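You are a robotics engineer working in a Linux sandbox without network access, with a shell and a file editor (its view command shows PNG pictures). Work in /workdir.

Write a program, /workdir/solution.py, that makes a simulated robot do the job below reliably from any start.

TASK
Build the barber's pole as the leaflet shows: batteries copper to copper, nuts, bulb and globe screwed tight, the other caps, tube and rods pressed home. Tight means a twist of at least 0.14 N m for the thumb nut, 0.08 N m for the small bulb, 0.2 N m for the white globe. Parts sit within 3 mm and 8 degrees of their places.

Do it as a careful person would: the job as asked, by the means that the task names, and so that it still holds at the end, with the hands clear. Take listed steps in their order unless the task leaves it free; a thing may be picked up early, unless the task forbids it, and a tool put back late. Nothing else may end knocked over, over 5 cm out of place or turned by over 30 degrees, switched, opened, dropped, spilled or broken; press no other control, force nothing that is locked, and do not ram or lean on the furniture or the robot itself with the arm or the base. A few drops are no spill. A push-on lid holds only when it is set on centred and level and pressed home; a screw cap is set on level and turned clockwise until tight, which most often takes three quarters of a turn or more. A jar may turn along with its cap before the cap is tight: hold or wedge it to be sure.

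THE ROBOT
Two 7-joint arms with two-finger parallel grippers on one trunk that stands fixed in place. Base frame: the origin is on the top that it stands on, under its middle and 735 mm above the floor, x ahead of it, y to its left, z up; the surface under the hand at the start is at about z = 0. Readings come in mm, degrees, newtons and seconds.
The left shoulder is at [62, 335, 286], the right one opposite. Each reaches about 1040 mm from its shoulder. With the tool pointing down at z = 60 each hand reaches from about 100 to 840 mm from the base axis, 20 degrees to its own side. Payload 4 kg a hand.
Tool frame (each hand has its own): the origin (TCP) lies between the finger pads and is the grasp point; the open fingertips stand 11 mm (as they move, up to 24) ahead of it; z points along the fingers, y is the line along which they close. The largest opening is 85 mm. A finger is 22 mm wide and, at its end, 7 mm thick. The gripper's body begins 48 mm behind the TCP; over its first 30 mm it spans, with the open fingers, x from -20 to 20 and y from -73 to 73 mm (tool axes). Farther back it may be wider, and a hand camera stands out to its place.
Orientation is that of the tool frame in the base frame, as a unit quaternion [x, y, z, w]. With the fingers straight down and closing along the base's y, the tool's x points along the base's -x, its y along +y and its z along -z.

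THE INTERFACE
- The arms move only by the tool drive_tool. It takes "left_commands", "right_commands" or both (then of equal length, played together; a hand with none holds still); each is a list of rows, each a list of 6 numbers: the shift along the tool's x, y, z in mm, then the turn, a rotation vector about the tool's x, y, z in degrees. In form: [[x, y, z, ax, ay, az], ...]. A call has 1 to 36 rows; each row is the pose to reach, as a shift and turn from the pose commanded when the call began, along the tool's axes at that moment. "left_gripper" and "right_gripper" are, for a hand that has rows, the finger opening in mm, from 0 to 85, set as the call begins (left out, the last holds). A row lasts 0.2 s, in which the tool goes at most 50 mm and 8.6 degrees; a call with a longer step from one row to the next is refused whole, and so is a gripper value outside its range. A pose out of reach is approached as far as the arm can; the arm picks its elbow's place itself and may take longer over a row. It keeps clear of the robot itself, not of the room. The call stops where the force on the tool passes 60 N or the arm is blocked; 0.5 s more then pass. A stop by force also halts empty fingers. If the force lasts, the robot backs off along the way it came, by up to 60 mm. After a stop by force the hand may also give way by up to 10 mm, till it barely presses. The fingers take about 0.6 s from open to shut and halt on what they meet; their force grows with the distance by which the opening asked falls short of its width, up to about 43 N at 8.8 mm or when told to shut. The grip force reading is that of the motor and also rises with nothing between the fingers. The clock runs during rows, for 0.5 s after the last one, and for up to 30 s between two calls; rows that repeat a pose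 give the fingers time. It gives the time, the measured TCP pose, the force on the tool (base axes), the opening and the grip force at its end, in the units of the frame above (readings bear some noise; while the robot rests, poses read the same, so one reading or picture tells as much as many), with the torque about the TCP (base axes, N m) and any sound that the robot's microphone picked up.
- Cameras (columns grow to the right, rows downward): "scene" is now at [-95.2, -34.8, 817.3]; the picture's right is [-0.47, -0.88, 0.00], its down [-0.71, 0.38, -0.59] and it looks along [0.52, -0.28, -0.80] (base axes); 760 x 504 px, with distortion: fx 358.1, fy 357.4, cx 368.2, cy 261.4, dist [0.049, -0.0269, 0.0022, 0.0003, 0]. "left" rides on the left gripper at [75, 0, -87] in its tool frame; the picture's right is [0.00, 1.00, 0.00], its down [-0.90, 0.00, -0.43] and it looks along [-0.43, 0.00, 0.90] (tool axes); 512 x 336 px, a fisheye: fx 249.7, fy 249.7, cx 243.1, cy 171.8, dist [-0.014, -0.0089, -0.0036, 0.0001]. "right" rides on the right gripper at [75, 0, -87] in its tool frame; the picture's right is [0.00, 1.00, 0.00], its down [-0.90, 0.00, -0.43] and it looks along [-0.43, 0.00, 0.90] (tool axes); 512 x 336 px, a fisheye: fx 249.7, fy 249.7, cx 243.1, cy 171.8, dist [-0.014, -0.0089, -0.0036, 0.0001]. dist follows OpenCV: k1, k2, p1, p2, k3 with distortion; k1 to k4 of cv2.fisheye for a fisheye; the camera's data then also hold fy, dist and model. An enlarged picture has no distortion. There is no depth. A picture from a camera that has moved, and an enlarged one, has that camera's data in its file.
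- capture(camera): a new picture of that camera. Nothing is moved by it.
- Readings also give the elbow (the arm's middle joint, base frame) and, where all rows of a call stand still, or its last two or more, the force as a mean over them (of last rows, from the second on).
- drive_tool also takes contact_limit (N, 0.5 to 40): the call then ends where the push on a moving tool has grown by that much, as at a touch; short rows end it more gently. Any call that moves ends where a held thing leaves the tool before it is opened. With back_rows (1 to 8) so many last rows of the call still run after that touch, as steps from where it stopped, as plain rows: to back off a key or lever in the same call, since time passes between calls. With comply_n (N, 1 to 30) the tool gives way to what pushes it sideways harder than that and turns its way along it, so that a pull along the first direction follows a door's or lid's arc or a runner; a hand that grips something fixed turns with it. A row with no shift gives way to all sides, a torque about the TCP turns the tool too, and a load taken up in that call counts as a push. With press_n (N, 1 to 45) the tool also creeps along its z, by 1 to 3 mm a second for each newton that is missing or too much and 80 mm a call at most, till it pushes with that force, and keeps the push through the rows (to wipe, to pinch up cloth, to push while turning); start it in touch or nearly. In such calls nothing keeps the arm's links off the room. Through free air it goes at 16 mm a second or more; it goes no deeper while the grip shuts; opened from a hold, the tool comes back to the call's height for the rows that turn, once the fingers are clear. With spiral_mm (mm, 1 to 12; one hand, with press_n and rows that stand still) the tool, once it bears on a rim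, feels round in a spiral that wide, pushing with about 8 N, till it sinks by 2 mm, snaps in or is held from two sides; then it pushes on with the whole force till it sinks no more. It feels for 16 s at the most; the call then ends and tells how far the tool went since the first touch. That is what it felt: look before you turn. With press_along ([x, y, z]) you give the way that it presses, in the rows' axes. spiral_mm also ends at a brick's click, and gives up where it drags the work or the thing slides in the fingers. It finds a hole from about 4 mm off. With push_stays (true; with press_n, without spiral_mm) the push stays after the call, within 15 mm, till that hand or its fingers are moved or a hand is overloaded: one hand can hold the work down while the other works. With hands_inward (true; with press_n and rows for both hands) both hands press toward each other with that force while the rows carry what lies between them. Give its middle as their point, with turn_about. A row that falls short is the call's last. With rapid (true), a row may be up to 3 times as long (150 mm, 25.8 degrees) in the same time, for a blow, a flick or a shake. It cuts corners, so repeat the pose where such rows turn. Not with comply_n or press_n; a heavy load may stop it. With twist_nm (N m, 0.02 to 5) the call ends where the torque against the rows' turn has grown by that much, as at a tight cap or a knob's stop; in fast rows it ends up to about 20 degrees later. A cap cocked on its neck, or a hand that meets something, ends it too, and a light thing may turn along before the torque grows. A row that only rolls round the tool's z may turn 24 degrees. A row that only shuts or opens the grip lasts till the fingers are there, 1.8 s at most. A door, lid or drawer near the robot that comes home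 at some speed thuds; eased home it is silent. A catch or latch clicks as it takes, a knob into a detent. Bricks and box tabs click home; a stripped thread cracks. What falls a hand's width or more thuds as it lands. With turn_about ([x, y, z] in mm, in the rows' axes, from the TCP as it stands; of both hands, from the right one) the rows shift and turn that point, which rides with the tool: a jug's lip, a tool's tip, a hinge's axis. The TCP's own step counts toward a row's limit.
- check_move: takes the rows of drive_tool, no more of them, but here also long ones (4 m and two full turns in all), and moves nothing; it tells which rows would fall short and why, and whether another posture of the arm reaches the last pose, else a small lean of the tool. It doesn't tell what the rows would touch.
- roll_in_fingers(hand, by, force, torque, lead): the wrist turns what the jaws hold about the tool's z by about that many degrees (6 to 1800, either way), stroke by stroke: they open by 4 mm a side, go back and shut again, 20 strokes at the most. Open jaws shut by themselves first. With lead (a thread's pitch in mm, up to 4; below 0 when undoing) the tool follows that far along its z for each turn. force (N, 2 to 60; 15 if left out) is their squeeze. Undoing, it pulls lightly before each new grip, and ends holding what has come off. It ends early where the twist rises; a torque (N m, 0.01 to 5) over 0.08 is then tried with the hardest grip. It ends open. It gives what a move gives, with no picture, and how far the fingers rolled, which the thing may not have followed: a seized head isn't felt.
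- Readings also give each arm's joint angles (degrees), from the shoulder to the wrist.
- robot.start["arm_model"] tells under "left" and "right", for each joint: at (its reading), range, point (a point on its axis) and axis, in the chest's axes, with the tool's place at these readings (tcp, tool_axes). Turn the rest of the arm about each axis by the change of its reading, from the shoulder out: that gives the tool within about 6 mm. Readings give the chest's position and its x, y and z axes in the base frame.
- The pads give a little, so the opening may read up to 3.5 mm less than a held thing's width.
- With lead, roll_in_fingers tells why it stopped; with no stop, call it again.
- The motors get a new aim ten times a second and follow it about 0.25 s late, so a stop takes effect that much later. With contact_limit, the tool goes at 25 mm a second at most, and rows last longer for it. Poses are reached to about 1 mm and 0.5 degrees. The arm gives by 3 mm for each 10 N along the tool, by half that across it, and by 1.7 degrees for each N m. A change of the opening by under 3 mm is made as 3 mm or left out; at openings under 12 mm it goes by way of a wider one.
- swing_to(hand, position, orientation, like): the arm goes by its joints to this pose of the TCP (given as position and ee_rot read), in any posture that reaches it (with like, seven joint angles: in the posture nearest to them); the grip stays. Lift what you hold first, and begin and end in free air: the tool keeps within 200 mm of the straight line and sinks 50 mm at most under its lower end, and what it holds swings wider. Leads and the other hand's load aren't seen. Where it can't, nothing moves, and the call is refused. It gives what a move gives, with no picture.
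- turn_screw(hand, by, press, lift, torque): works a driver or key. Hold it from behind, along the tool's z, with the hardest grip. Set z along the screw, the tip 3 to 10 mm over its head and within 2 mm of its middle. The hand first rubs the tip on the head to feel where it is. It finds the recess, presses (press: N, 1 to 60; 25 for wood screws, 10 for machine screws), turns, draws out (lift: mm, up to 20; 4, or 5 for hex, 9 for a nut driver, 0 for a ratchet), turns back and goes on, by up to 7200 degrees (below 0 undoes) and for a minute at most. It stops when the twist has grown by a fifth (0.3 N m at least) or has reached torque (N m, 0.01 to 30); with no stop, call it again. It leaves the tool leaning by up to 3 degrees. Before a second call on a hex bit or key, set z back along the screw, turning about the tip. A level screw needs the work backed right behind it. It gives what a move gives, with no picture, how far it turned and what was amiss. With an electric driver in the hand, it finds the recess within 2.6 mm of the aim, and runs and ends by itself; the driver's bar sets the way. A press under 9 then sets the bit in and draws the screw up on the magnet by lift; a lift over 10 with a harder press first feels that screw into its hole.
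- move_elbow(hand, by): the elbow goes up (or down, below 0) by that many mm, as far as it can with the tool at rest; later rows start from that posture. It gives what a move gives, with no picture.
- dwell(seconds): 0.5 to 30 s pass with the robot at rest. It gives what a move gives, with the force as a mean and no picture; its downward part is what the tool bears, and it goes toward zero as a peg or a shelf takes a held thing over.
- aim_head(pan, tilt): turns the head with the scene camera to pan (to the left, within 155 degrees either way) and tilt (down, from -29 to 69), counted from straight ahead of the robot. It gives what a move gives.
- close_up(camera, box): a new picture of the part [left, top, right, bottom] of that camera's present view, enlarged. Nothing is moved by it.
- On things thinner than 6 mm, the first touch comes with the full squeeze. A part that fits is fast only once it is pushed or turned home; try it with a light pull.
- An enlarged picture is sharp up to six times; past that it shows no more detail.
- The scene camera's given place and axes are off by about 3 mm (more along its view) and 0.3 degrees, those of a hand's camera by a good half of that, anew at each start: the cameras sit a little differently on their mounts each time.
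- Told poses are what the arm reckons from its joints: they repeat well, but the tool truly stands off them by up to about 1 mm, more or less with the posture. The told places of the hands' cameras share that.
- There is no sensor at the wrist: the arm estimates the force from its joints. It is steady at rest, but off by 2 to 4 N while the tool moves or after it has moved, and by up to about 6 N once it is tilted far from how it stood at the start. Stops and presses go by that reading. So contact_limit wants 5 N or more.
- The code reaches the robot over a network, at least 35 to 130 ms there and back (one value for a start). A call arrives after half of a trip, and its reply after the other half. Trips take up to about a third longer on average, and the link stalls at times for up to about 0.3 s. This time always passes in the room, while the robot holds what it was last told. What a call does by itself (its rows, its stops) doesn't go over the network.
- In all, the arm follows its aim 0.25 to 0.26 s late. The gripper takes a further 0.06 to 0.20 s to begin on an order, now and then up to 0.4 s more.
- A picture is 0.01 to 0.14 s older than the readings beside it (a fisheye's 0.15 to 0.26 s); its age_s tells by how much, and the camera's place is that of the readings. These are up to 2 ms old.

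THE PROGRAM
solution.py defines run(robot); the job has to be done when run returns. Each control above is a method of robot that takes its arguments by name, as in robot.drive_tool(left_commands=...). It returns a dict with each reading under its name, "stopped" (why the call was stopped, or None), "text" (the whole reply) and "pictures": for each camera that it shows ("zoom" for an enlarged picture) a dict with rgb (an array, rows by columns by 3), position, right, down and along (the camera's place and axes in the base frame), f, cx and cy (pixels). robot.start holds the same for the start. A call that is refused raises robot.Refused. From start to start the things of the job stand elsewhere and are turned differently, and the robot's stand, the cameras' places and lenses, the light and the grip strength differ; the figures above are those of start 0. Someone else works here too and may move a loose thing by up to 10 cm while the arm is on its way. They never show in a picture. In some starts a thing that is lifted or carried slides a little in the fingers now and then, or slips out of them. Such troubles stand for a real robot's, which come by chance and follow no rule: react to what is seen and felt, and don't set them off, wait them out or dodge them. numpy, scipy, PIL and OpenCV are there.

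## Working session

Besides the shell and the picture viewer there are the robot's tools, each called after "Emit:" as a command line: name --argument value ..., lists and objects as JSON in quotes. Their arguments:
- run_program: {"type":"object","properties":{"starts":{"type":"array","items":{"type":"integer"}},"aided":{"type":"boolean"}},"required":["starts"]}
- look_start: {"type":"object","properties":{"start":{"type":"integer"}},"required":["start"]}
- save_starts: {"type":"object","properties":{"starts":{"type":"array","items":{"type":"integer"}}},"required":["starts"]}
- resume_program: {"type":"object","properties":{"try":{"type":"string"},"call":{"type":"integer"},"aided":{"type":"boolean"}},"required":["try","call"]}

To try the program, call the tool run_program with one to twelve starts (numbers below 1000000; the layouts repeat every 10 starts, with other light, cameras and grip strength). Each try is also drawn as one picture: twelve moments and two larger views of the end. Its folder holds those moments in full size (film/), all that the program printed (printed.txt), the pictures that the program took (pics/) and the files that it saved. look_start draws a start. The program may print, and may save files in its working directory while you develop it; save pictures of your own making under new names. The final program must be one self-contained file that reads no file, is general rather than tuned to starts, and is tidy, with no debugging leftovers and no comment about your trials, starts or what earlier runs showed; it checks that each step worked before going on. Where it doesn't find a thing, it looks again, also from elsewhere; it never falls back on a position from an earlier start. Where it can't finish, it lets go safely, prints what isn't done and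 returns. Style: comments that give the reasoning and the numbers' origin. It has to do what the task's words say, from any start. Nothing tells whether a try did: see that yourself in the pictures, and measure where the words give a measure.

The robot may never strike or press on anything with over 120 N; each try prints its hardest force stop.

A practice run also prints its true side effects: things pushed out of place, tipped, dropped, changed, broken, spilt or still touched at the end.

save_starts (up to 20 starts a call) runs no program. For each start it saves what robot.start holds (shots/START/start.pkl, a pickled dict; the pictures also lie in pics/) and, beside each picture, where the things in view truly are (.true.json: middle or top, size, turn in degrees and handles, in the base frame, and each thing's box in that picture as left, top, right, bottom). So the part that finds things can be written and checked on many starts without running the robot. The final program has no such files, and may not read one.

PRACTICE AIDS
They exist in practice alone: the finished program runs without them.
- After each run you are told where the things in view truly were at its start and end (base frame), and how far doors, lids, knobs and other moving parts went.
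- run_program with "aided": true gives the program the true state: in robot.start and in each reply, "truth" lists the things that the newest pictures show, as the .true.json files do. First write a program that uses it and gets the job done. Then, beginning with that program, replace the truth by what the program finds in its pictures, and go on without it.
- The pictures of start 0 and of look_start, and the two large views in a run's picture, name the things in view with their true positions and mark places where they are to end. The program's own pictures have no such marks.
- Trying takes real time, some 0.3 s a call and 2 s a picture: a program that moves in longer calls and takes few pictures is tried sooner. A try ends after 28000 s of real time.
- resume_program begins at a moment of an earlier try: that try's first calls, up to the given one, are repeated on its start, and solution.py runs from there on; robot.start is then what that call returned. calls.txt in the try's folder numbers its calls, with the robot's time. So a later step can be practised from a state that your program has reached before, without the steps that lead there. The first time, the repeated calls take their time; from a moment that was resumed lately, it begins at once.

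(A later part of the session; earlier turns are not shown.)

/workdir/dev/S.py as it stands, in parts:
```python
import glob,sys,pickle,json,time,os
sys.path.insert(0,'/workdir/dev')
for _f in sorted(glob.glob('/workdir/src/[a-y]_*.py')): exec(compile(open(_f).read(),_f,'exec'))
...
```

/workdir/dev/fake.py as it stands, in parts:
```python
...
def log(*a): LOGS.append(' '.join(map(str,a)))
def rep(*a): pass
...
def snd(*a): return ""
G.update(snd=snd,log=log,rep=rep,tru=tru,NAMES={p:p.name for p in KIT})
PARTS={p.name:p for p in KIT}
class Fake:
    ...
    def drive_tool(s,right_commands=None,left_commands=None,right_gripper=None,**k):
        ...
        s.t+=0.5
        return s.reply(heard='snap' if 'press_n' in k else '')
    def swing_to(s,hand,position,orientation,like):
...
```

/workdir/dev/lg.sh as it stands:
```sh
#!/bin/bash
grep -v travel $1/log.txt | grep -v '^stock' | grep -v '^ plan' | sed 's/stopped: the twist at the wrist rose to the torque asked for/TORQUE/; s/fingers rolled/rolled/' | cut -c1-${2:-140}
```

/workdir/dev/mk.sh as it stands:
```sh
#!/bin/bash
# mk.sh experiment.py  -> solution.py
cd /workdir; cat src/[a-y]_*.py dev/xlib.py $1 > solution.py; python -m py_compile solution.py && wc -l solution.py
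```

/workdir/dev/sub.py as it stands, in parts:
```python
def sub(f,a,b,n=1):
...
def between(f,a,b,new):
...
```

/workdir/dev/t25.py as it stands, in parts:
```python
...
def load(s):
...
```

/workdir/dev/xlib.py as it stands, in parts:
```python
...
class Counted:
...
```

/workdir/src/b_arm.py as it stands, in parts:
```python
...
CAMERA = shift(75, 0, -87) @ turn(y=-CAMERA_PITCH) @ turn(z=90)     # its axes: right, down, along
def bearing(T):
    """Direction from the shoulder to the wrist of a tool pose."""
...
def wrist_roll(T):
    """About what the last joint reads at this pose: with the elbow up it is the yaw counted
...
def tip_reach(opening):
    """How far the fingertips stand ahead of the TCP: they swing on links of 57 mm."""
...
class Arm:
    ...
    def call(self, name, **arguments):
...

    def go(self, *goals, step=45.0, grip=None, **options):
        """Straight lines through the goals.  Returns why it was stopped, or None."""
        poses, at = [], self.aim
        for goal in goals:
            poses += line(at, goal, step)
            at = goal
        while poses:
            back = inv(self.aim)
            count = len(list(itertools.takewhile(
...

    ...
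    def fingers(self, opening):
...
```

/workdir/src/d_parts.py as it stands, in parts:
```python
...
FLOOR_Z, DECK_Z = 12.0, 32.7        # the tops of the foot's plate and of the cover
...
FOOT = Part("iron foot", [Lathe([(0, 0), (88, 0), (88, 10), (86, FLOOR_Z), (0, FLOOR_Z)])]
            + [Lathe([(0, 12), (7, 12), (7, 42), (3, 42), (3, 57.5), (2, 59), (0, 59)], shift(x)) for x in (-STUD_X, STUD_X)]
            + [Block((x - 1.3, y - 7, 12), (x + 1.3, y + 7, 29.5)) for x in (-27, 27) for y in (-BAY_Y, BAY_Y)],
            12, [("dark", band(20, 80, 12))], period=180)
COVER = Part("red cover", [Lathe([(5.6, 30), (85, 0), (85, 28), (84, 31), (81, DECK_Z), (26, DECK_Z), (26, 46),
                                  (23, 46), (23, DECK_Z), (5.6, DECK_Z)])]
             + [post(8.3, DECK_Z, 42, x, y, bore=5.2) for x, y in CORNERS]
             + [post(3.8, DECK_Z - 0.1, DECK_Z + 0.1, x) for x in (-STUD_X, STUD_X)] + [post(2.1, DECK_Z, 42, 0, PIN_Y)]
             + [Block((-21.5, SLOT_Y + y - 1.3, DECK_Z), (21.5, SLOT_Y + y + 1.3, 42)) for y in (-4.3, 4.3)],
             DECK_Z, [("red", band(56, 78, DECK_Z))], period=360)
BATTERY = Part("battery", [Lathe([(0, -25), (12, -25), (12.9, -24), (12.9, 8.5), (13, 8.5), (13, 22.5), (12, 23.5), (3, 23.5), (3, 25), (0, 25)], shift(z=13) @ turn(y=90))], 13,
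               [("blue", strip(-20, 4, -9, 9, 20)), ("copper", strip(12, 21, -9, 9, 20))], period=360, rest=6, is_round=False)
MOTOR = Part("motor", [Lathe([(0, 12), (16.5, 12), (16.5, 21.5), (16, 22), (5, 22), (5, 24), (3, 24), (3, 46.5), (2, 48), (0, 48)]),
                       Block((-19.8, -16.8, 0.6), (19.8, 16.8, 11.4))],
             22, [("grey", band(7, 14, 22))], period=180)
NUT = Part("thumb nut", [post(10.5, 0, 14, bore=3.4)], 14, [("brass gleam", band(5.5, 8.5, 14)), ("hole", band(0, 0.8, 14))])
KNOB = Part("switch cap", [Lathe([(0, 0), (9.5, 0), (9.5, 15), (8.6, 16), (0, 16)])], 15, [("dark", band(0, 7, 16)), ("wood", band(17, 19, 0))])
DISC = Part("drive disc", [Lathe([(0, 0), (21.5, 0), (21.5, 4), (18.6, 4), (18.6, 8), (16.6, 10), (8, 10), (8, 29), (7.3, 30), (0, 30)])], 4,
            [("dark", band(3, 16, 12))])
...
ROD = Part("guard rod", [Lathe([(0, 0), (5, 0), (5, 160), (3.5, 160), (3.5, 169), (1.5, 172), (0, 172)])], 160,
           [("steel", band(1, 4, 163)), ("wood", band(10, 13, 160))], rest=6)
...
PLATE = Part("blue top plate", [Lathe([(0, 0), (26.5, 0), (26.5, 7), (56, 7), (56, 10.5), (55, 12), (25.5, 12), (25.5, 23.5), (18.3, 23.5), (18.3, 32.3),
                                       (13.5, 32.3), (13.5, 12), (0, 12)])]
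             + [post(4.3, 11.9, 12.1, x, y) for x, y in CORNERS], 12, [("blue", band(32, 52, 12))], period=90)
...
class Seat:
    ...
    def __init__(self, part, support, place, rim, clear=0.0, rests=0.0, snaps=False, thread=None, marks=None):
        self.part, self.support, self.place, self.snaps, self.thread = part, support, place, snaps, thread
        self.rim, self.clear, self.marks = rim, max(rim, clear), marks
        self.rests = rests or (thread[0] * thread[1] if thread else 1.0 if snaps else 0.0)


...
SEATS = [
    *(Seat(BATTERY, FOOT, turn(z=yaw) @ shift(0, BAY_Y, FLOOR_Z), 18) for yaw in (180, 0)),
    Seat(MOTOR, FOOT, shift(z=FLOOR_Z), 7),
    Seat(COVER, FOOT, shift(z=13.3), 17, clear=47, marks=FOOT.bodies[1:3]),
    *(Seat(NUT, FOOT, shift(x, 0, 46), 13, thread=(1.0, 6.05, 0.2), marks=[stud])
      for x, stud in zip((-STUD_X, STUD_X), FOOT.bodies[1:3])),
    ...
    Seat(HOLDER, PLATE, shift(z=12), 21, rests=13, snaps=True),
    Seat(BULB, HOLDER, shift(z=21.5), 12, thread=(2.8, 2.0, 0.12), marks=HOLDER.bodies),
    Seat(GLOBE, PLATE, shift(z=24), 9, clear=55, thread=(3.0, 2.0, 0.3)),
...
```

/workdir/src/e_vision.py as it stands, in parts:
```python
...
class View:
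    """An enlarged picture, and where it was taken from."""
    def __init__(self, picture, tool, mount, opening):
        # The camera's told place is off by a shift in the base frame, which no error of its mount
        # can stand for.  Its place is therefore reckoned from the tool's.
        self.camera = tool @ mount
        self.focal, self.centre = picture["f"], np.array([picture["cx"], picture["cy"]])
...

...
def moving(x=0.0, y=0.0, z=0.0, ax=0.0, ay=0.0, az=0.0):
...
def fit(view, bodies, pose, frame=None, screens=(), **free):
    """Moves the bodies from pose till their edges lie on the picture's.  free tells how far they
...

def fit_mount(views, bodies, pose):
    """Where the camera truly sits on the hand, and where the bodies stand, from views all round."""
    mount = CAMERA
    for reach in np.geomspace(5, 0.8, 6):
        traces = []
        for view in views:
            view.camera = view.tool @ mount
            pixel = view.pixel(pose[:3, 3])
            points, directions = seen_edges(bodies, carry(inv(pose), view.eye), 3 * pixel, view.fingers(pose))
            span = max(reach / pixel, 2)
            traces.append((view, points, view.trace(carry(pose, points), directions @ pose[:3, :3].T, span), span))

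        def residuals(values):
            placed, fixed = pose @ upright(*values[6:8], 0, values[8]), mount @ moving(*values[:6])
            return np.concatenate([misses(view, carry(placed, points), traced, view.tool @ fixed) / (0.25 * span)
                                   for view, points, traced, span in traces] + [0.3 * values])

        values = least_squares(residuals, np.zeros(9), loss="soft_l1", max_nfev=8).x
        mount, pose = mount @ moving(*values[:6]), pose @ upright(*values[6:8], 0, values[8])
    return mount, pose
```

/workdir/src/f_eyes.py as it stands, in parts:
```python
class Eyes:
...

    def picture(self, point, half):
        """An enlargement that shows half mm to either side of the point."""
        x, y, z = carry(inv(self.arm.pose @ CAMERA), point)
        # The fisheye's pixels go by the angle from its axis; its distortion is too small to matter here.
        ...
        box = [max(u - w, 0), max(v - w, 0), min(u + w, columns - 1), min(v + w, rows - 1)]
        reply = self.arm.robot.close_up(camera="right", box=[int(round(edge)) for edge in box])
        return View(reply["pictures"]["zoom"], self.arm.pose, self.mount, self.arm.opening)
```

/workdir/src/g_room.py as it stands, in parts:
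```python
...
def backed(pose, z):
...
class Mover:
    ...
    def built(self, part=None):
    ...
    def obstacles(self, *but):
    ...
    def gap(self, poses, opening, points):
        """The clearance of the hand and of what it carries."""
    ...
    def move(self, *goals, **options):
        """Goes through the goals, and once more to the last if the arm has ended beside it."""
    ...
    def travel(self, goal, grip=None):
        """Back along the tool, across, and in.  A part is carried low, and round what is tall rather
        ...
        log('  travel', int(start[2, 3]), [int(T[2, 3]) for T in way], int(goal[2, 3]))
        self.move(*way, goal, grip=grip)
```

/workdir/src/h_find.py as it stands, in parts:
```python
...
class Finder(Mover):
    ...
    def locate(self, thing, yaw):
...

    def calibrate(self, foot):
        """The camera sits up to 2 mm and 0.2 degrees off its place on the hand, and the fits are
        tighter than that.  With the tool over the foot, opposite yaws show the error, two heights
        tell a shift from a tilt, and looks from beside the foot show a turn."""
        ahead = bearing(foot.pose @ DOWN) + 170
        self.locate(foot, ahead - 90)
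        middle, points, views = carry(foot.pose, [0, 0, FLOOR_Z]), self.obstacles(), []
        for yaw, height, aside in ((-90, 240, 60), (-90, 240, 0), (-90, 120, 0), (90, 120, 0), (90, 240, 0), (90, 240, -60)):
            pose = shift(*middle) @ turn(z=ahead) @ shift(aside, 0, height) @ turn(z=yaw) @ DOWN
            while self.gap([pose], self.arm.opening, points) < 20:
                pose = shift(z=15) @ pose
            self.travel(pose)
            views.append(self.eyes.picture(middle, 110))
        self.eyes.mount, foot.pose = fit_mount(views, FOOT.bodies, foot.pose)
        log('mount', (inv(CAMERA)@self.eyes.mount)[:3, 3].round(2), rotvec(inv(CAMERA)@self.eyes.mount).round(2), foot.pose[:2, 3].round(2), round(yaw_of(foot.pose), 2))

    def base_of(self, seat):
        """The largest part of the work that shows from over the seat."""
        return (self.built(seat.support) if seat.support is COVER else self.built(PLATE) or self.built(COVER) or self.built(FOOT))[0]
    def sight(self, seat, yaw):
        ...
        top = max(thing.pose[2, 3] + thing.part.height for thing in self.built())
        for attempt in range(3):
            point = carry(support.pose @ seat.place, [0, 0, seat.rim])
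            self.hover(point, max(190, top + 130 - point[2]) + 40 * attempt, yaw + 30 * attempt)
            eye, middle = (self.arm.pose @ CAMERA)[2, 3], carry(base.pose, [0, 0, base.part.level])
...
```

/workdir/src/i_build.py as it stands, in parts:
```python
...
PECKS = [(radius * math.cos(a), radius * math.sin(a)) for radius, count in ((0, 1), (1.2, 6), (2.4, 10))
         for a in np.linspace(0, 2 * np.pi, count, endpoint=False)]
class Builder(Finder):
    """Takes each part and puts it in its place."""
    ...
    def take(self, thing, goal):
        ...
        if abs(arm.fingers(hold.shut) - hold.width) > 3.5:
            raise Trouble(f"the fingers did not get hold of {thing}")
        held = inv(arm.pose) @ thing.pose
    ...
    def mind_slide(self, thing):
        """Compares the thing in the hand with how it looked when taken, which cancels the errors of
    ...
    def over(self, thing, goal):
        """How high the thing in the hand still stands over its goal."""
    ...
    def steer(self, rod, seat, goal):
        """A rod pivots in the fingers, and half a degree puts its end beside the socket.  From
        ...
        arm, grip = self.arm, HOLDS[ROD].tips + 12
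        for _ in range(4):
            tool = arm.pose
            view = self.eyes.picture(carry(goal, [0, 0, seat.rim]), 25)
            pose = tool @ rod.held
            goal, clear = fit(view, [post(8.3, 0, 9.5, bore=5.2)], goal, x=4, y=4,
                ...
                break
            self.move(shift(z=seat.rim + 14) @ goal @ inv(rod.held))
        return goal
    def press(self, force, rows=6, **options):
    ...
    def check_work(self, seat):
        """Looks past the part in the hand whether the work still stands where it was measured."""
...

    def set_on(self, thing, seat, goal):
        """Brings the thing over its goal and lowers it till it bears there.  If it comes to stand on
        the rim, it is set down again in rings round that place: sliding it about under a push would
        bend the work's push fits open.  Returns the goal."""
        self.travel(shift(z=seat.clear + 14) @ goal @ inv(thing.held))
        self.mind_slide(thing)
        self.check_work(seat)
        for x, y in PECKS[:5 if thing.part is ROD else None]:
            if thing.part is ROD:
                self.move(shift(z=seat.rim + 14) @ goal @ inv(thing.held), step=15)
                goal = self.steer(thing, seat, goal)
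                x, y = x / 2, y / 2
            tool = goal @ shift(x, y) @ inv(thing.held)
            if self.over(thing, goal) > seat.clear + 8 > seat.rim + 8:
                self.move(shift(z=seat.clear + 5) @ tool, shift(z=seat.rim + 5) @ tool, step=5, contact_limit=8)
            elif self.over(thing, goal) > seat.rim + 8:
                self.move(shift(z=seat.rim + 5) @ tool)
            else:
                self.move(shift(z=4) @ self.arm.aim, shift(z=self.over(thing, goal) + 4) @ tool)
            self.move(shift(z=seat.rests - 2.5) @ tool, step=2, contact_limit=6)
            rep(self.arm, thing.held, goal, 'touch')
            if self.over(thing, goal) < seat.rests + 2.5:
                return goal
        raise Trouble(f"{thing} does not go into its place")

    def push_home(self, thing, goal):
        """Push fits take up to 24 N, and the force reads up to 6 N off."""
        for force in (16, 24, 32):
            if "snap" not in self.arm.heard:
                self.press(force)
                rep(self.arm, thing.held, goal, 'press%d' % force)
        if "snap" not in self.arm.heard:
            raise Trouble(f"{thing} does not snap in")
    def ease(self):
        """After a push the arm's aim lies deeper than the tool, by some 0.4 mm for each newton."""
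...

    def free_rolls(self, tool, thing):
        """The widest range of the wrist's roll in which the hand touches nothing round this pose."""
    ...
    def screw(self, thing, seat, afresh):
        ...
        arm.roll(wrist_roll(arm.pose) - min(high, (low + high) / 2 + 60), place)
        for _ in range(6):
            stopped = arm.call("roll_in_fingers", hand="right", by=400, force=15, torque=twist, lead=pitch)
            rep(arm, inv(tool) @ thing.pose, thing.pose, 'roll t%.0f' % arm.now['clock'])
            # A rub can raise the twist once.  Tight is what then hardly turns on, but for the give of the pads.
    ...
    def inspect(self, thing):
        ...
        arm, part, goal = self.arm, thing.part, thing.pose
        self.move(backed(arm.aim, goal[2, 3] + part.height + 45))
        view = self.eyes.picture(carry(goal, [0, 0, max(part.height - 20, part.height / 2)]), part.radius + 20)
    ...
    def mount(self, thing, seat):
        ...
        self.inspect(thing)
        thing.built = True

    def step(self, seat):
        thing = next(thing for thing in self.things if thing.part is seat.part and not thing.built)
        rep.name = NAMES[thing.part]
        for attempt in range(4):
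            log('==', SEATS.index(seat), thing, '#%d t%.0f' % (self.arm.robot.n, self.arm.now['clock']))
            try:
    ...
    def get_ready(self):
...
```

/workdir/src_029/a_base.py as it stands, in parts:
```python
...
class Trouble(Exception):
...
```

```bash
cd /workdir; cat > /tmp/p3.py <<'E'
import sys; sys.path.insert(0,'/workdir/dev')
from sub import *
# ---- settle
sub('b_arm.py','''    def go(self, *goals, step=45.0, grip=None, **options):
        """Straight lines through the goals.  Returns why it was stopped, or None."""
''','''    def go(self, *goals, step=45.0, grip=None, settle=False, **options):
        """Straight lines through the goals.  Returns why it was stopped, or None.  A picture needs
        the arm settled: it is 0.25 s old, and the arm then still stood up to 1.6 mm off."""
''')
sub('b_arm.py','''            at = goal
        while poses:''','''            at = goal
        poses += [at] * 3 * settle
        while poses:''')
sub('g_room.py','self.move(*way, goal, grip=grip)','self.move(*way, goal, grip=grip, settle=True)')
# ---- eyes
sub('e_vision.py','''        # The camera's told place is off by a shift in the base frame, which no error of its mount
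        # can stand for.  Its place is therefore reckoned from the tool's.
''','')
between('f_eyes.py','        reply = self.arm.robot.close_up',None,'''        picture = self.arm.robot.close_up(camera="right", box=[int(round(edge)) for edge in box])["pictures"]["zoom"]
        return View(picture, self.tool_at(picture), self.mount, self.arm.opening)

    def tool_at(self, picture):
        """The tool's pose at a picture.  The camera's told axes have a digit more than the tool's,
        but stand off them by a fixed turn in the base frame, which no error of its mount can stand
        for: the mean over all pictures takes that out."""
        tool = self.arm.pose
        axes = np.c_[picture["right"], picture["down"], picture["along"]] @ CAMERA[:3, :3].T
        self.offsets.append(Rotation.from_matrix(axes @ tool[:3, :3].T).as_rotvec(degrees=True))
        tool[:3, :3] = turn(*(self.offsets[-1] - np.mean(self.offsets, axis=0)))[:3, :3] @ tool[:3, :3]
        return tool
''')
sub('f_eyes.py','''frame

    def picture''','''frame
        self.offsets = []

    def picture''')
between('e_vision.py','\n\ndef fit_mount(',None,'''
def fit_mount(views, bodies, pose):
    """Where the camera truly sits on the hand, and where the bodies stand, from views all round.
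    A view is good to 0.2 mm sideways, 0.5 mm in depth and 0.07 degrees, and the camera sits
    within about 1.3 mm and 0.17 degrees of its place on each axis."""
    def unpack(values):
        return CAMERA @ moving(*values[:6]), pose @ upright(*values[6:8], 0, values[8])

    def residuals(values):
        mount, placed = unpack(values)
        offs = [inv(placed) @ tool @ mount @ local for tool, local in seen]
        return np.r_[np.ravel([[*T[:3, 3] / (0.2, 0.2, 0.5), yaw_of(T) / 0.07] for T in offs]), values[:3] / 1.3, values[3:6] / 0.17]

    values = np.zeros(9)
    for reach in (6, 1.5):
        (mount, placed), seen = unpack(values), []
        for view in views:
            view.camera = view.tool @ mount
            found, score = fit(view, bodies, placed, x=reach, y=reach, z=reach, az=reach / 3)
            if score > 0.3:
                seen.append((view.tool, inv(view.camera) @ found))
        if len(seen) < 0.7 * len(views):
            raise Trouble("the foot does not show well enough to measure the camera by")
        values = least_squares(residuals, values, loss="soft_l1", f_scale=2).x
        log(' mount fit', len(seen), 'rms %.2f' % np.sqrt(np.mean(residuals(values) ** 2)))
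    return unpack(values)
''')
between('h_find.py','    def calibrate(self, foot):','    def base_of(','''    def calibrate(self, foot):
        """The camera sits some 2 mm and 0.2 degrees off its place on the hand, and the fits are
        tighter than that.  Looks from all round the foot show the error, two heights tell a shift
        from a tilt, and with the camera instead of the tool over the foot a turn shows too."""
        ahead = bearing(foot.pose @ DOWN) + 170
        self.locate(foot, ahead - 120)
        middle, points, views = carry(foot.pose, [0, 0, FLOOR_Z]), self.obstacles(), []
        for yaw, height, aside in ((-120, 120, 75), (-120, 120, 0), (-120, 240, 0), (-40, 120, 75), (0, 120, 0),
                                   (0, 240, 0), (40, 120, 75), (120, 120, 75), (120, 120, 0), (120, 240, 0)):
            pose = upright(*middle, ahead + yaw) @ shift(aside, 0, height) @ DOWN
            while self.gap([pose], self.arm.opening, points) < 20:
                pose = shift(z=15) @ pose
            self.travel(pose)
            views.append(self.eyes.picture(middle, 110))
        self.eyes.mount, foot.pose = fit_mount(views, FOOT.bodies, foot.pose)
        log('mount', (inv(CAMERA)@self.eyes.mount)[:3, 3].round(2), rotvec(inv(CAMERA)@self.eyes.mount).round(2), foot.pose[:2, 3].round(2), round(yaw_of(foot.pose), 2))

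''')
# ---- set_on
between('i_build.py','    def set_on(','    def push_home(','''    def set_on(self, thing, seat, goal):
        """Brings the thing over its goal and lowers it till it bears there.  If it comes to stand on
        the rim, it feels its way in; where that would bend the work or shift the thing in the
        fingers, it is set down again in rings round the place instead.  Returns the goal."""
        self.travel(shift(z=seat.clear + 14) @ goal @ inv(thing.held))
        self.mind_slide(thing)
        self.check_work(seat)
        for x, y in PECKS[:3 if seat.feels else 5 if thing.part is ROD else None]:
            if thing.part is ROD:
                if self.over(thing, goal) < seat.rim + 10:
                    self.move(shift(z=seat.rim + 14) @ goal @ inv(thing.held), step=15, settle=True)
                goal = self.steer(thing, seat, goal)
                x, y = x / 2, y / 2
            tool = goal @ shift(x, y) @ inv(thing.held)
            if self.over(thing, goal) > seat.clear + 8 > seat.rim + 8:
                self.move(shift(z=seat.clear + 5) @ tool, shift(z=seat.rim + 5) @ tool, step=5, contact_limit=8)
            elif self.over(thing, goal) > seat.rim + 8:
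                self.move(shift(z=seat.rim + 5) @ tool)
            else:
                self.move(shift(z=seat.rim + 4 - self.over(thing, goal)) @ self.arm.aim, shift(z=seat.rim + 4) @ tool)
            self.move(shift(z=seat.rests - 2.5) @ tool, step=2, contact_limit=6)
            rep(self.arm, thing.held, goal, 'touch')
            for _ in range(2 * seat.feels):
                if self.over(thing, goal) > seat.rests + 2.5:
                    self.press(10, rows=3, spiral_mm=4)
                    rep(self.arm, thing.held, goal, 'spiral')
            if self.over(thing, goal) < seat.rests + 2.5:
                return goal
            self.ease()
        raise Trouble(f"{thing} does not go into its place")

''')
sub('i_build.py','self.move(shift(z=seat.rim + 14) @ goal @ inv(rod.held))','self.move(shift(z=seat.rim + 14) @ goal @ inv(rod.held), settle=True)')
sub('i_build.py','self.move(backed(arm.aim, goal[2, 3] + part.height + 45))','self.move(backed(arm.aim, goal[2, 3] + part.height + 45), settle=True)')
sub('i_build.py','''            raise Trouble(f"the fingers did not get hold of {thing}")''','''            log('NOHOLD', arm.opening, arm.now['right_gripper_force'], snd(arm))
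            raise Trouble(f"the fingers did not get hold of {thing}")''')
sub('d_parts.py','''        self.rim, self.clear, self.marks = rim, max(rim, clear), marks
''','''        self.rim, self.clear, self.marks = rim, max(rim, clear), marks
        self.feels = part in (BATTERY, MOTOR, COVER, NUT, KNOB, DISC)
''')
# ---- re-press
sub('i_build.py','    def free_rolls(','''    def press_on(self, thing, spot, yaw):
        """Pushes down on a spot of a built thing with the end of one of the shut fingers."""
        arm = self.arm
        tool = upright(*carry(thing.pose, spot), yaw) @ DOWN @ shift(0, 3.5, -tip_reach(0))
        self.travel(shift(z=12) @ tool, grip=0)
        self.move(shift(z=-3) @ tool, step=3, contact_limit=6)
        rep(arm, inv(tool) @ thing.pose, thing.pose, 'on')
        for force in (18, 26):
            before = arm.heard.count("snap")
            self.press(force, rows=4)
            rep(arm, inv(tool) @ thing.pose, thing.pose, 'again%d' % force)
            if arm.heard.count("snap") > before:
                break
        self.move(shift(z=25) @ tool, step=10)

    def press_rods(self):
        cover = self.built(COVER)[0]
        for rod in self.built(ROD):
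            x, y = (rod.pose - cover.pose)[:2, 3]
            yaws = [math.degrees(math.atan2(y, x)) + side for side in (90, -90)]
            yaw = min(yaws, key=lambda yaw: abs(wrist_roll(upright(*rod.pose[:3, 3], yaw) @ DOWN)))
            rep.name = 'rod'
            self.press_on(rod, [0, 0, ROD.height], yaw)

    def free_rolls(''')
sub('i_build.py','''        thing.built = True

    def step''','''        thing.built = True
        if thing.part is PLATE and "pop" in arm.heard:
            self.press_rods()

    def step''')
sub('i_build.py','''        for _ in range(6):
            stopped = arm.call("roll_in_fingers", hand="right", by=400, force=15, torque=twist, lead=pitch)
''','''        for _ in range(4):
            stopped = arm.call("roll_in_fingers", hand="right", by=330, force=12, torque=twist, lead=pitch)
            zoomtruth(self, thing)
''')
sub('i_build.py','for attempt in range(4):\n            log(\'==\'','for attempt in range(3):\n            if self.arm.now["clock"] > 1200 or attempt and thing.seated: break\n            log(\'==\'')
sub('d_parts.py','thread=(2.8, 2.0, 0.12)','thread=(2.8, 2.0, 0.1)')
open('/workdir/dev/xlib.py','a').write('''
def zoomtruth(b,thing):
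    if thing.part is NUT: return
    r=b.arm.robot.close_up(camera='right',box=[215,150,275,215])
    log('    Z',' '.join('%s(%d %d z%d y%d t%d)'%(t['name'].split()[-1],*t['centre'][:2],t['foot_top_z'][0],t['yaw'],t['tilt']) for t in r.get('truth',[])), '|', ' '.join('%s(y%d t%d)'%(t['name'].split()[-1],t['yaw'],t['tilt']) for t in b.arm.now.get('truth',[]) if 'rod' in t['name'] or 'tube' in t['name']))
''')
sub('/workdir/dev/fake.py','G.update(snd=snd,','G.update(zoomtruth=rep,snd=snd,')
sub('/workdir/dev/fake.py',"heard='snap' if","heard='pop snap' if")
E
python /tmp/p3.py; cd dev; cat > t27.py <<'E'
from t25 import *
import S; S.log=print
for s in sys.argv[1:]:
    data=load(s); F=data[0]['F']; late=[e for e in data if e['k']==1]
    dr=np.mean([rotvec(e['C']@inv(e['pose']@CAMERA)) for e in data],0)
    for e in late:
        T=turn(*-dr)@e['C']@inv(CAMERA); T[:3,3]=e['pose'][:3,3]; e['v'].tool=T
    t=time.time(); mount,P=fit_mount([late[i]['v'] for i in (1,2,3,4,5,6,8,9,10,11)],FOOT.bodies,F@upright(1.5,-1,0,0.5)); M=inv(CAMERA)@mount
    print(s,M[:3,3].round(2),rotvec(M).round(2),'tcp err',(mount@inv(CAMERA))[:3,3].round(2),P[:2,3].round(2),'%.2f'%yaw_of(P),'%.1fs'%(time.time()-t))
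E
python t27.py 61 63 64 & python fake.py 1 2>&1 | cut -c1-200; wait;  grep -B1 -E 'TIGHT|UNREACH' /tmp/fake1.log | cut -c1-150 | tail -32
```

```text
 mount fit 10 rms 0.52
 mount fit 10 rms 0.49
61 [1.69 0.41 1.47] [0.14 0.07 0.03] tcp err [-0.79  1.8   1.34] [ 435.84 -247.98] 139.81 3.5s
 mount fit 10 rms 1.07
 mount fit 10 rms 1.06
63 [ 1.13  0.59 -1.81] [-0.   -0.09 -0.01] tcp err [ 0.25  0.96 -1.89] [ 406.29 -204.11] 133.28 3.7s
 mount fit 10 rms 0.53
 mount fit 10 rms 0.52
64 [-1.56 -1.64  1.23] [-0.01  0.04  0.11] tcp err [ 0.94 -1.54  1.81] [ 411.35 -197.33] 141.09 2.8s
1 cpu 22 sim 790 calls 336 {'0': 6, '3': 6, '4': 6, '5': 6, '9': 0, '10': 1, '11': 8, '12': 6, '13': 6, '14': 8, '15': 6, '16': 6, '17': 0, '18': 5, '19': 0}
    rolls -140 140 | rolls -140 140 | plan 32 lean 8 rolls 63 62 | plan 32 lean 8 rolls 63 62 | plan 32 lean 8 rolls 63 62 | plan 66 lean 16 rolls 15 15 | plan 65 lean 16 rolls 15 15 | plan 69 lean 16
 work 0.90 [0. 0.]
    TIGHT 0.0 [ 443. -244.  209.] w 68 False ['striped drum']
--
  travel 207 [343, 343, 358, 358, 223, 223] 228
    TIGHT 3.7 [ 385. -254.  223.] w 10 True ['clear tube']
--
 steer 0.90 0.90 [-2.5 -0. ] [1.9 1.6]
    TIGHT 3.7 [ 386. -253.  219.] w 10 True ['clear tube']
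    TIGHT 0.5 [ 387. -253.  218.] w 19 False ['clear tube']
--
 rolls -140 140
    TIGHT 0.0 [ 434. -247.  285.] w 69 False ['bulb']
--
 work 0.90 [0. 0.]
    TIGHT 0.3 [ 486. -185.   97.] w 69 False ['sign']
```

```bash
cd /workdir; cat > x/full.py <<'E'
def run(robot):
    b=Builder(Counted(robot))
    try:
        b.get_ready()
        for seat in SEATS:
            try: b.step(seat)
            except Trouble as x:
                thing=next(t for t in b.things if t.part is seat.part and not t.built)
                if not thing.seated: raise
                log('SKIP',x); thing.built=True
        b.move(shift(z=60)@b.arm.aim)
        log('DONE', b.arm.now['clock'])
    except Trouble as x:
        print('trouble',x); log('GAVE UP',x)
E
dev/mk.sh x/full.py
```

```text
1494 solution.py
```

Emit:
run_program --starts '[61,62,64]' --aided true

```text
start 61: the program ran to its end; ended at 1018 s after 454 calls; force stops 0; side effects: none; picture: runs/034_start61/film.png
truly, at the start (base frame, mm): iron pole foot middle [436.0, -248.0, 30.0], turned 140.0 degrees; gear motor middle [606.0, -224.0, 24.0], turned 136.0 degrees; round battery middle [649.0, -601.0, 19.0], turned 132.0 degrees; round battery middle [688.0, -566.0, 19.0], turned 132.0 degrees; red pole cover middle [571.0, -430.0, 23.0], turned 119.0 degrees; striped drum middle [293.0, -307.0, 70.0], turned 120.0 degrees; open sign middle [217.0, 137.0, 25.0], turned 126.0 degrees; thumb nut middle [677.0, -270.0, 7.0], turned 168.0 degrees; thumb nut middle [693.0, -326.0, 7.0], turned 125.0 degrees; ribbed switch cap middle [324.0, 94.0, 8.0], turned 123.0 degrees; drive disc middle [763.0, -457.0, 15.0], turned 157.0 degrees; clear tube middle [156.0, -254.0, 80.0], turned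 162.0 degrees; guard rod middle [202.0, -74.0, 92.0], turned 134.0 degrees; guard rod middle [174.0, -45.0, 92.0], turned 134.0 degrees; guard rod middle [146.0, -16.0, 92.0], turned 134.0 degrees; guard rod middle [118.0, 12.0, 92.0], turned 134.0 degrees
truly, at the end (base frame, mm): iron pole foot middle [435.0, -248.0, 30.0], turned 140.0 degrees; gear motor middle [435.0, -248.0, 36.0], turned 140.0 degrees; round battery middle [408.0, -279.0, 25.0], turned 140.0 degrees; round battery middle [462.0, -216.0, 25.0], turned -40.0 degrees; red pole cover middle [436.0, -248.0, 37.0], turned 141.0 degrees; striped drum middle [435.0, -247.0, 125.0], turned 120.0 degrees; open sign middle [217.0, 137.0, 25.0], turned 126.0 degrees; thumb nut middle [484.0, -289.0, 53.0], turned 172.0 degrees; thumb nut middle [386.0, -207.0, 53.0], turned 125.0 degrees; ribbed switch cap middle [396.0, -297.0, 54.0], turned 75.0 degrees; drive disc middle [435.0, -248.0, 66.0], turned 177.0 degrees; clear tube middle [436.0, -248.0, 126.0], turned 132.0 degrees; guard rod middle [432.0, -202.0, 132.0], turned 95.0 degrees; guard rod middle [441.0, -294.0, 132.0], turned 84.0 degrees; guard rod middle [390.0, -252.0, 132.0], turned 143.0 degrees; blue crown middle [436.0, -248.0, 215.0], turned 140.0 degrees
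the bulb does not come tight
the hand finds no free way
the hand finds no free way
the hand finds no free way
trouble the white globe could not be put in its place

start 62: the program ran to its end; ended at 699 s after 312 calls; force stops 0; side effects: none; picture: runs/034_start62/film.png
truly, at the start (base frame, mm): iron pole foot middle [416.0, -204.0, 30.0], turned 128.0 degrees; gear motor middle [612.0, -236.0, 24.0], turned 131.0 degrees; round battery middle [635.0, -534.0, 19.0], turned 132.0 degrees; round battery middle [674.0, -499.0, 19.0], turned 132.0 degrees; red pole cover middle [556.0, -360.0, 23.0], turned 129.0 degrees; striped drum middle [263.0, -141.0, 70.0], turned 141.0 degrees; open sign middle [145.0, 96.0, 25.0], turned 127.0 degrees; thumb nut middle [600.0, -135.0, 7.0], turned 118.0 degrees; thumb nut middle [674.0, -192.0, 7.0], turned 142.0 degrees; ribbed switch cap middle [312.0, 192.0, 8.0], turned 158.0 degrees; drive disc middle [816.0, -346.0, 15.0], turned 152.0 degrees; clear tube middle [190.0, -42.0, 80.0], turned 138.0 degrees; guard rod middle [154.0, -156.0, 92.0], turned 131.0 degrees; guard rod middle [127.0, -125.0, 92.0], turned 131.0 degrees; guard rod middle [101.0, -95.0, 92.0], turned 131.0 degrees; guard rod middle [75.0, -65.0, 92.0], turned 131.0 degrees
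truly, at the end (base frame, mm): iron pole foot middle [416.0, -204.0, 30.0], turned 127.0 degrees; gear motor middle [416.0, -205.0, 36.0], turned 127.0 degrees; round battery middle [383.0, -229.0, 25.0], turned 127.0 degrees; round battery middle [449.0, -179.0, 25.0], turned -53.0 degrees; red pole cover middle [416.0, -205.0, 37.0], turned 127.0 degrees; striped drum middle [417.0, -205.0, 125.0], turned 118.0 degrees; open sign middle [145.0, 96.0, 25.0], turned 127.0 degrees; thumb nut middle [377.0, -154.0, 53.0], turned 107.0 degrees; thumb nut middle [455.0, -255.0, 53.0], turned 122.0 degrees; ribbed switch cap middle [365.0, -243.0, 54.0], turned 104.0 degrees; drive disc middle [416.0, -205.0, 66.0], turned 169.0 degrees; clear tube middle [416.0, -205.0, 126.0], turned 95.0 degrees; guard rod middle [370.0, -198.0, 132.0], turned 159.0 degrees; guard rod middle [127.0, -125.0, 92.0], turned 131.0 degrees; guard rod middle [101.0, -95.0, 92.0], turned 131.0 degrees; guard rod middle [75.0, -65.0, 92.0], turned 131.0 degrees
the arm was stopped: stopped in row 20 (right hand): the arm was blocked (upper arm on something outside); the commanded pose is now the measured one
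the arm was stopped: stopped in row 22 (right hand): the arm was blocked (forearm on something outside); the commanded pose is now the measured one
the arm was stopped: stopped in row 21 (right hand): the arm was blocked (forearm on something outside); the commanded pose is now the measured one
trouble the guard rod could not be put in its place

start 64: the program ran to its end; ended at 609 s after 283 calls; force stops 0; side effects: none; picture: runs/034_start64/film.png
truly, at the start (base frame, mm): iron pole foot middle [412.0, -197.0, 30.0], turned 141.0 degrees; gear motor middle [552.0, -117.0, 24.0], turned 124.0 degrees; round battery middle [656.0, -542.0, 19.0], turned 130.0 degrees; round battery middle [696.0, -509.0, 19.0], turned 130.0 degrees; red pole cover middle [543.0, -394.0, 23.0], turned 126.0 degrees; striped drum middle [258.0, -115.0, 70.0], turned 129.0 degrees; open sign middle [216.0, 158.0, 25.0], turned 135.0 degrees; thumb nut middle [678.0, -180.0, 7.0], turned 127.0 degrees; thumb nut middle [714.0, -379.0, 7.0], turned 112.0 degrees; ribbed switch cap middle [279.0, 202.0, 8.0], turned 139.0 degrees; drive disc middle [752.0, -327.0, 15.0], turned 170.0 degrees; clear tube middle [171.0, -139.0, 80.0], turned 123.0 degrees; guard rod middle [180.0, -17.0, 92.0], turned 129.0 degrees; guard rod middle [155.0, 14.0, 92.0], turned 129.0 degrees; guard rod middle [130.0, 46.0, 92.0], turned 129.0 degrees; guard rod middle [105.0, 77.0, 92.0], turned 129.0 degrees
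truly, at the end (base frame, mm): iron pole foot middle [412.0, -197.0, 30.0], turned 141.0 degrees; gear motor middle [412.0, -197.0, 36.0], turned 141.0 degrees; round battery middle [385.0, -229.0, 25.0], turned 141.0 degrees; round battery middle [437.0, -165.0, 25.0], turned -39.0 degrees; red pole cover middle [411.0, -197.0, 37.0], turned 141.0 degrees; striped drum middle [258.0, -115.0, 70.0], turned 129.0 degrees; open sign middle [216.0, 158.0, 25.0], turned 135.0 degrees; thumb nut middle [461.0, -237.0, 53.0], turned 111.0 degrees; thumb nut middle [714.0, -379.0, 7.0], turned 112.0 degrees; ribbed switch cap middle [279.0, 202.0, 8.0], turned 139.0 degrees; drive disc middle [752.0, -327.0, 15.0], turned 170.0 degrees; clear tube middle [171.0, -139.0, 80.0], turned 123.0 degrees; guard rod middle [180.0, -17.0, 92.0], turned 129.0 degrees; guard rod middle [155.0, 14.0, 92.0], turned 129.0 degrees; guard rod middle [130.0, 46.0, 92.0], turned 129.0 degrees; guard rod middle [105.0, 77.0, 92.0], turned 129.0 degrees
the arm was stopped: stopped in row 11 (right hand): the arm was blocked; the commanded pose is now the measured one
the thumb nut is nowhere to be seen
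the thumb nut is nowhere to be seen
trouble the thumb nut could not be put in its place
```

```bash
cd /workdir; dev/lg.sh runs/034_start61 190 | grep -v 'close look\|eased\|still there\|in hand\| work '
```

```text
 mount fit 10 rms 0.62
 mount fit 10 rms 0.58
mount [1.74 0.1  1.41] [0.06 0.06 0.09] [ 435.87 -248.01] 139.76
== 0 the battery #41 t105
 sight 0.70 [ 0.1 -0.1] -0.1
  touch #58 [0.4 0.4 0. ] F1 T(463 -216 z11 y-40 t4) 
 inspect 0.83 [-0.4 -0.5 -0.6] T(463 -217 z10 y-40 t9) []
== 1 the battery #61 t143
 sight 0.78 [ 0.  -0.1] 0.1
  touch #77 [-0.1 -0.2  0.2] F1 T(408 -280 z11 y140 t5) 
 inspect 0.79 [0.4 0.4 0. ] T(409 -279 z10 y140 t8) []
== 2 the motor #80 t176
 sight 0.75 [-0.2  0.3] 0.1
  touch #95 [0.6 0.1 6.6] F1 T(436 -248 z18 y140 t3) 
  spiral #96 [ 0.2 -0.4  0.1] F0 T(436 -248 z12 y140 t0) went: [0.1, -0.5, -6.1] | stopped in row 3 : it sank and bears again, or is held from two 
 inspect 0.77 [ 0.5 -0.4 -0.3] T(436 -248 z12 y140 t0) []
== 3 the red cover #99 t210
 sight 0.77 [ 0.2 -0.1] -0.0
 marks 0.84 [0. 0.] -0.0
 SLID -0.0 4.3
  touch #114 [ 0.2 -0.1  0.2] F5 T(437 -248 z13 y140 t0) 
 inspect 0.60 [ 0.1 -0.1 -0.6] T(437 -248 z14 y140 t0) []
== 4 the thumb nut #117 t239
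 sight 0.75 [0.5 0.1] 0.7
 marks 0.80 [-1.3 -0.7] 0.0
  touch #132 [ 0.1 -0.   5.8] F1 T(485 -289 z52 y-171 t0) 
 rolls -140 140
  turned #150 [-0.1 -0.4 -6.2] F1 T(485 -289 z46 y-155 t0) 
  roll t361 #153 [ 0.2  0.4 -6.3] F1 T(485 -289 z46 y175 t0) rolled: 51.0 | strokes: 2 | TORQUE
  roll t372 #154 [ 0.3  0.3 -6.5] F-0 T(485 -289 z46 y172 t0) rolled: 2.0 | strokes: 2 | TORQUE
 inspect 0.53 [ 0.6 -0.4 -0.9] T(485 -289 z46 y172 t0) []
== 5 the thumb nut #156 t374
 sight 0.70 [-0.  -0.2] -0.0
 marks 0.66 [-0.1  0.6] 0.0
  touch #171 [-0.4 -0.2  5.9] F2 T(387 -207 z52 y145 t0) 
 rolls -140 140
  turned #189 [-1.1 -0.4 -6.4] F0 T(386 -207 z46 y175 t0) 
  roll t491 #192 [-0.7 -0.1 -5.4] F0 T(386 -207 z46 y130 t0) rolled: 55.0 | strokes: 2 | TORQUE
  roll t502 #193 [-0.6  0.3 -5.6] F0 T(386 -207 z46 y125 t0) rolled: 2.0 | strokes: 2 | TORQUE
 inspect 0.55 [-0.8  0.5 -0.5] T(386 -207 z46 y125 t0) []
== 6 the switch cap #195 t504
 sight 0.46 [-0.3  0.2] 0.1
 marks 0.98 [0. 0.] 0.0
  touch #210 [-0.2  0.4  0.9] F1 T(395 -297 z47 y75 t0) 
  press16 #211 [ 0.2  0.4 -0.3] F16 T(395 -297 z46 y75 t0) heard: snap
 inspect 0.52 [-0.2  0.1 -0. ] T(395 -297 z46 y75 t0) ['snap']
== 7 the drive disc #215 t535
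 sight 0.68 [-0.1  0. ] -0.0
 marks 0.82 [-0.3 -0.4] 0.0
  touch #230 [ 0.2 -0.1  0.9] F6 T(436 -248 z52 y177 t1) 
  press16 #231 [0.5 0.1 0.6] F15 T(436 -248 z52 y177 t0) 
  press24 #232 [ 0.6  0.3 -0.6] F24 T(436 -248 z51 y177 t0) heard: snap
 inspect 0.71 [-0.5  0.3  0.6] T(435 -248 z51 y177 t0) ['snap']
== 8 the striped drum #236 t566
 sight 0.72 [ 0.1 -0. ] -0.0
 marks 0.63 [-0.1  0.7] 0.0
  touch #251 [-0.3 -0.2 -0.1] F1 T(435 -247 z55 y120 t0) 
 inspect 0.73 [-0.1  0.  -1. ] T(435 -247 z55 y120 t0) []
== 9 the clear tube #254 t596
 sight 0.56 [-0.4 -0.3] 0.1
  touch #269 [ 0.2  0.5 13.9] F-0 T(436 -248 z60 y133 t0) 
  touch #271 [ 1.4 -1.2 13.7] F-2 T(437 -249 z60 y133 t0) 
  touch #273 [ 0.9  1.5 14.3] F-1 T(437 -247 z60 y133 t0) 
  touch #275 [-0.4  0.1 14. ] F-2 T(435 -247 z60 y133 t0) 
  touch #277 [-1.5  1.5 14.1] F-1 T(435 -247 z60 y133 t0) 
  touch #279 [-0.6 -0.8 13.8] F1 T(435 -248 z60 y133 t0) 
  touch #281 [ 0.3 -0.8  1.2] F-1 T(436 -249 z47 y133 t1) 
  press16 #282 [ 1.3 -0.7  0.9] F14 T(437 -249 z47 y133 t1) 
  press24 #283 [ 0.3  0.9 -0.9] F23 T(436 -248 z46 y133 t0) heard: snap
 inspect 0.69 [ 0.  -0.1 -0.7] T(436 -248 z46 y133 t0) ['snap']
== 10 the guard rod #287 t657
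 sight 0.61 [0.6 0. ] -0.0
 steer 0.82 0.78 [-0.5  0.3] [ 0.3 -1.3]
  touch #303 [-0.   0.6  9.9] F-2 T(390 -251 z56 y145 t1) 
 steer 0.76 0.76 [ 1.1 -0.7] [-2.3 -0.7]
 steer 0.78 0.86 [-0.1  0.2] [0.5 2.3]
 steer 0.80 0.80 [0.1 0.4] [ 0.4 -0.7]
  touch #311 [ 1.3 -0.4  1.3] F0 T(391 -252 z47 y144 t1) 
  press16 #312 [ 1.9 -0.4 -0.4] F14 T(391 -252 z46 y143 t0) heard: snap
 inspect 0.79 [-0.1 -0.2 -0.9] T(390 -252 z46 y143 t0) ['snap']
== 11 the guard rod #316 t702
 sight 0.59 [-0.6  0.4] -0.1
 steer 0.81 0.95 [-0.5  0.3] [-0.8  0.8]
  touch #333 [0.7 0.7 1.2] F5 T(441 -293 z47 y85 t0) 
  press16 #334 [0.4 0.5 0.1] F15 T(441 -294 z46 y84 t0) heard: snap
 inspect 0.81 [ 0.3  0.  -0.6] T(441 -294 z46 y84 t0) ['snap']
== 12 the guard rod #338 t744
 sight 0.64 [ 0.1 -0.4] 0.0
 steer 0.86 0.91 [-0.1  0.2] [-1.7 -1. ]
  touch #354 [ 0.4 -0.2  1. ] F1 T(482 -243 z47 y64 t0) 
  press16 #355 [ 1.6  0.1 -0.2] F15 T(483 -243 z46 y64 t0) heard: snap
 inspect 0.80 [ 0.  -0.  -0.4] T(482 -243 z46 y64 t0) ['snap']
== 13 the guard rod #359 t780
 sight 0.64 [0.2 0. ] -0.1
 steer 0.82 0.94 [-0.1  0.2] [-0.5  0.1]
  touch #375 [-0.1 -0.3  1.2] F2 T(432 -202 z47 y95 t0) 
  press16 #376 [ 0.3 -0.2 -0.1] F16 T(432 -202 z46 y95 t0) heard: snap
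 inspect 0.80 [-0.1 -0.  -0.4] T(432 -202 z46 y95 t0) ['snap']
== 14 the blue top plate #380 t812
 sight 0.58 [ 0.1 -0.4] 0.1
 marks 0.64 [0.  0.3] -0.1
  touch #395 [ 0.1 -0.   1.2] F1  
  press16 #396 [ 0.3  0.  -0.1] F16  heard: snap
 inspect 0.76 [-0.1  0.1 -0.5]  ['snap']
== 15 the lamp holder #400 t844
 sight 0.72 [-0.1  0.2] -0.1
  touch #415 [-0.   0.  12.9] F6  
  press16 #416 [0.1 0.1 0.8] F7  heard: snap
 inspect 0.86 [ 0. -0. -0.]  ['snap']
== 16 the bulb #420 t876
 sight 0.65 [-0.2 -0.2] -0.1
 marks 0.72 [0.2 0.2] 0.0
  touch #435 [-0.   0.8  6.6] F0  
 rolls -140 140
    Z foot(435 -248 z0 y140 t0) motor(435 -248 z12 y140 t0) battery(408 -279 z9 y140 t11) battery(462 -216 z10 y-40 t11) cover(436 -248 z13 y141 t0) drum(435 -247 z55 y120 t0) sign(217 137 z
  roll t928 #440 [ 0.5  0.4 -2.4] F1  rolled: 330.0 | strokes: 3
    Z foot(435 -248 z0 y140 t0) motor(435 -248 z12 y140 t0) battery(408 -279 z9 y140 t11) battery(462 -216 z10 y-40 t11) cover(436 -248 z13 y141 t0) drum(435 -247 z55 y120 t0) sign(217 137 z
  roll t959 #442 [-0.2 -0.  -4.5] F1  rolled: 330.0 | strokes: 4
    Z foot(435 -248 z0 y140 t0) motor(435 -248 z12 y140 t0) battery(408 -279 z9 y140 t11) battery(462 -216 z10 y-40 t11) cover(436 -248 z13 y141 t0) drum(435 -247 z55 y120 t0) sign(217 137 z
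  roll t981 #444 [ 0.5 -0.5 -6.8] F1  rolled: 330.0 | strokes: 3
    Z foot(435 -248 z0 y140 t0) motor(435 -248 z12 y140 t0) battery(408 -279 z9 y140 t11) battery(462 -216 z10 y-40 t11) cover(436 -248 z13 y141 t0) drum(435 -247 z55 y120 t0) sign(217 137 z
  roll t1009 #446 [-0.2 -0.4 -7.9] F-1  heard: pop, pop, pop, pop, pop | rolled: 144.0 | strokes: 3 | stopped: it has come off its thread and is still held
TROUBLE the bulb does not come tight [ 436. -248.  232.] 
SKIP the bulb could not be put in its place
== 17 the white globe #448 t1011
TROUBLE the hand finds no free way [255.   4.   0.] 
== 17 the white globe #450 t1014
TROUBLE the hand finds no free way [255.   4.   0.] 
== 17 the white globe #452 t1016
TROUBLE the hand finds no free way [255.   4.   0.] 
GAVE UP the white globe could not be put in its place
```

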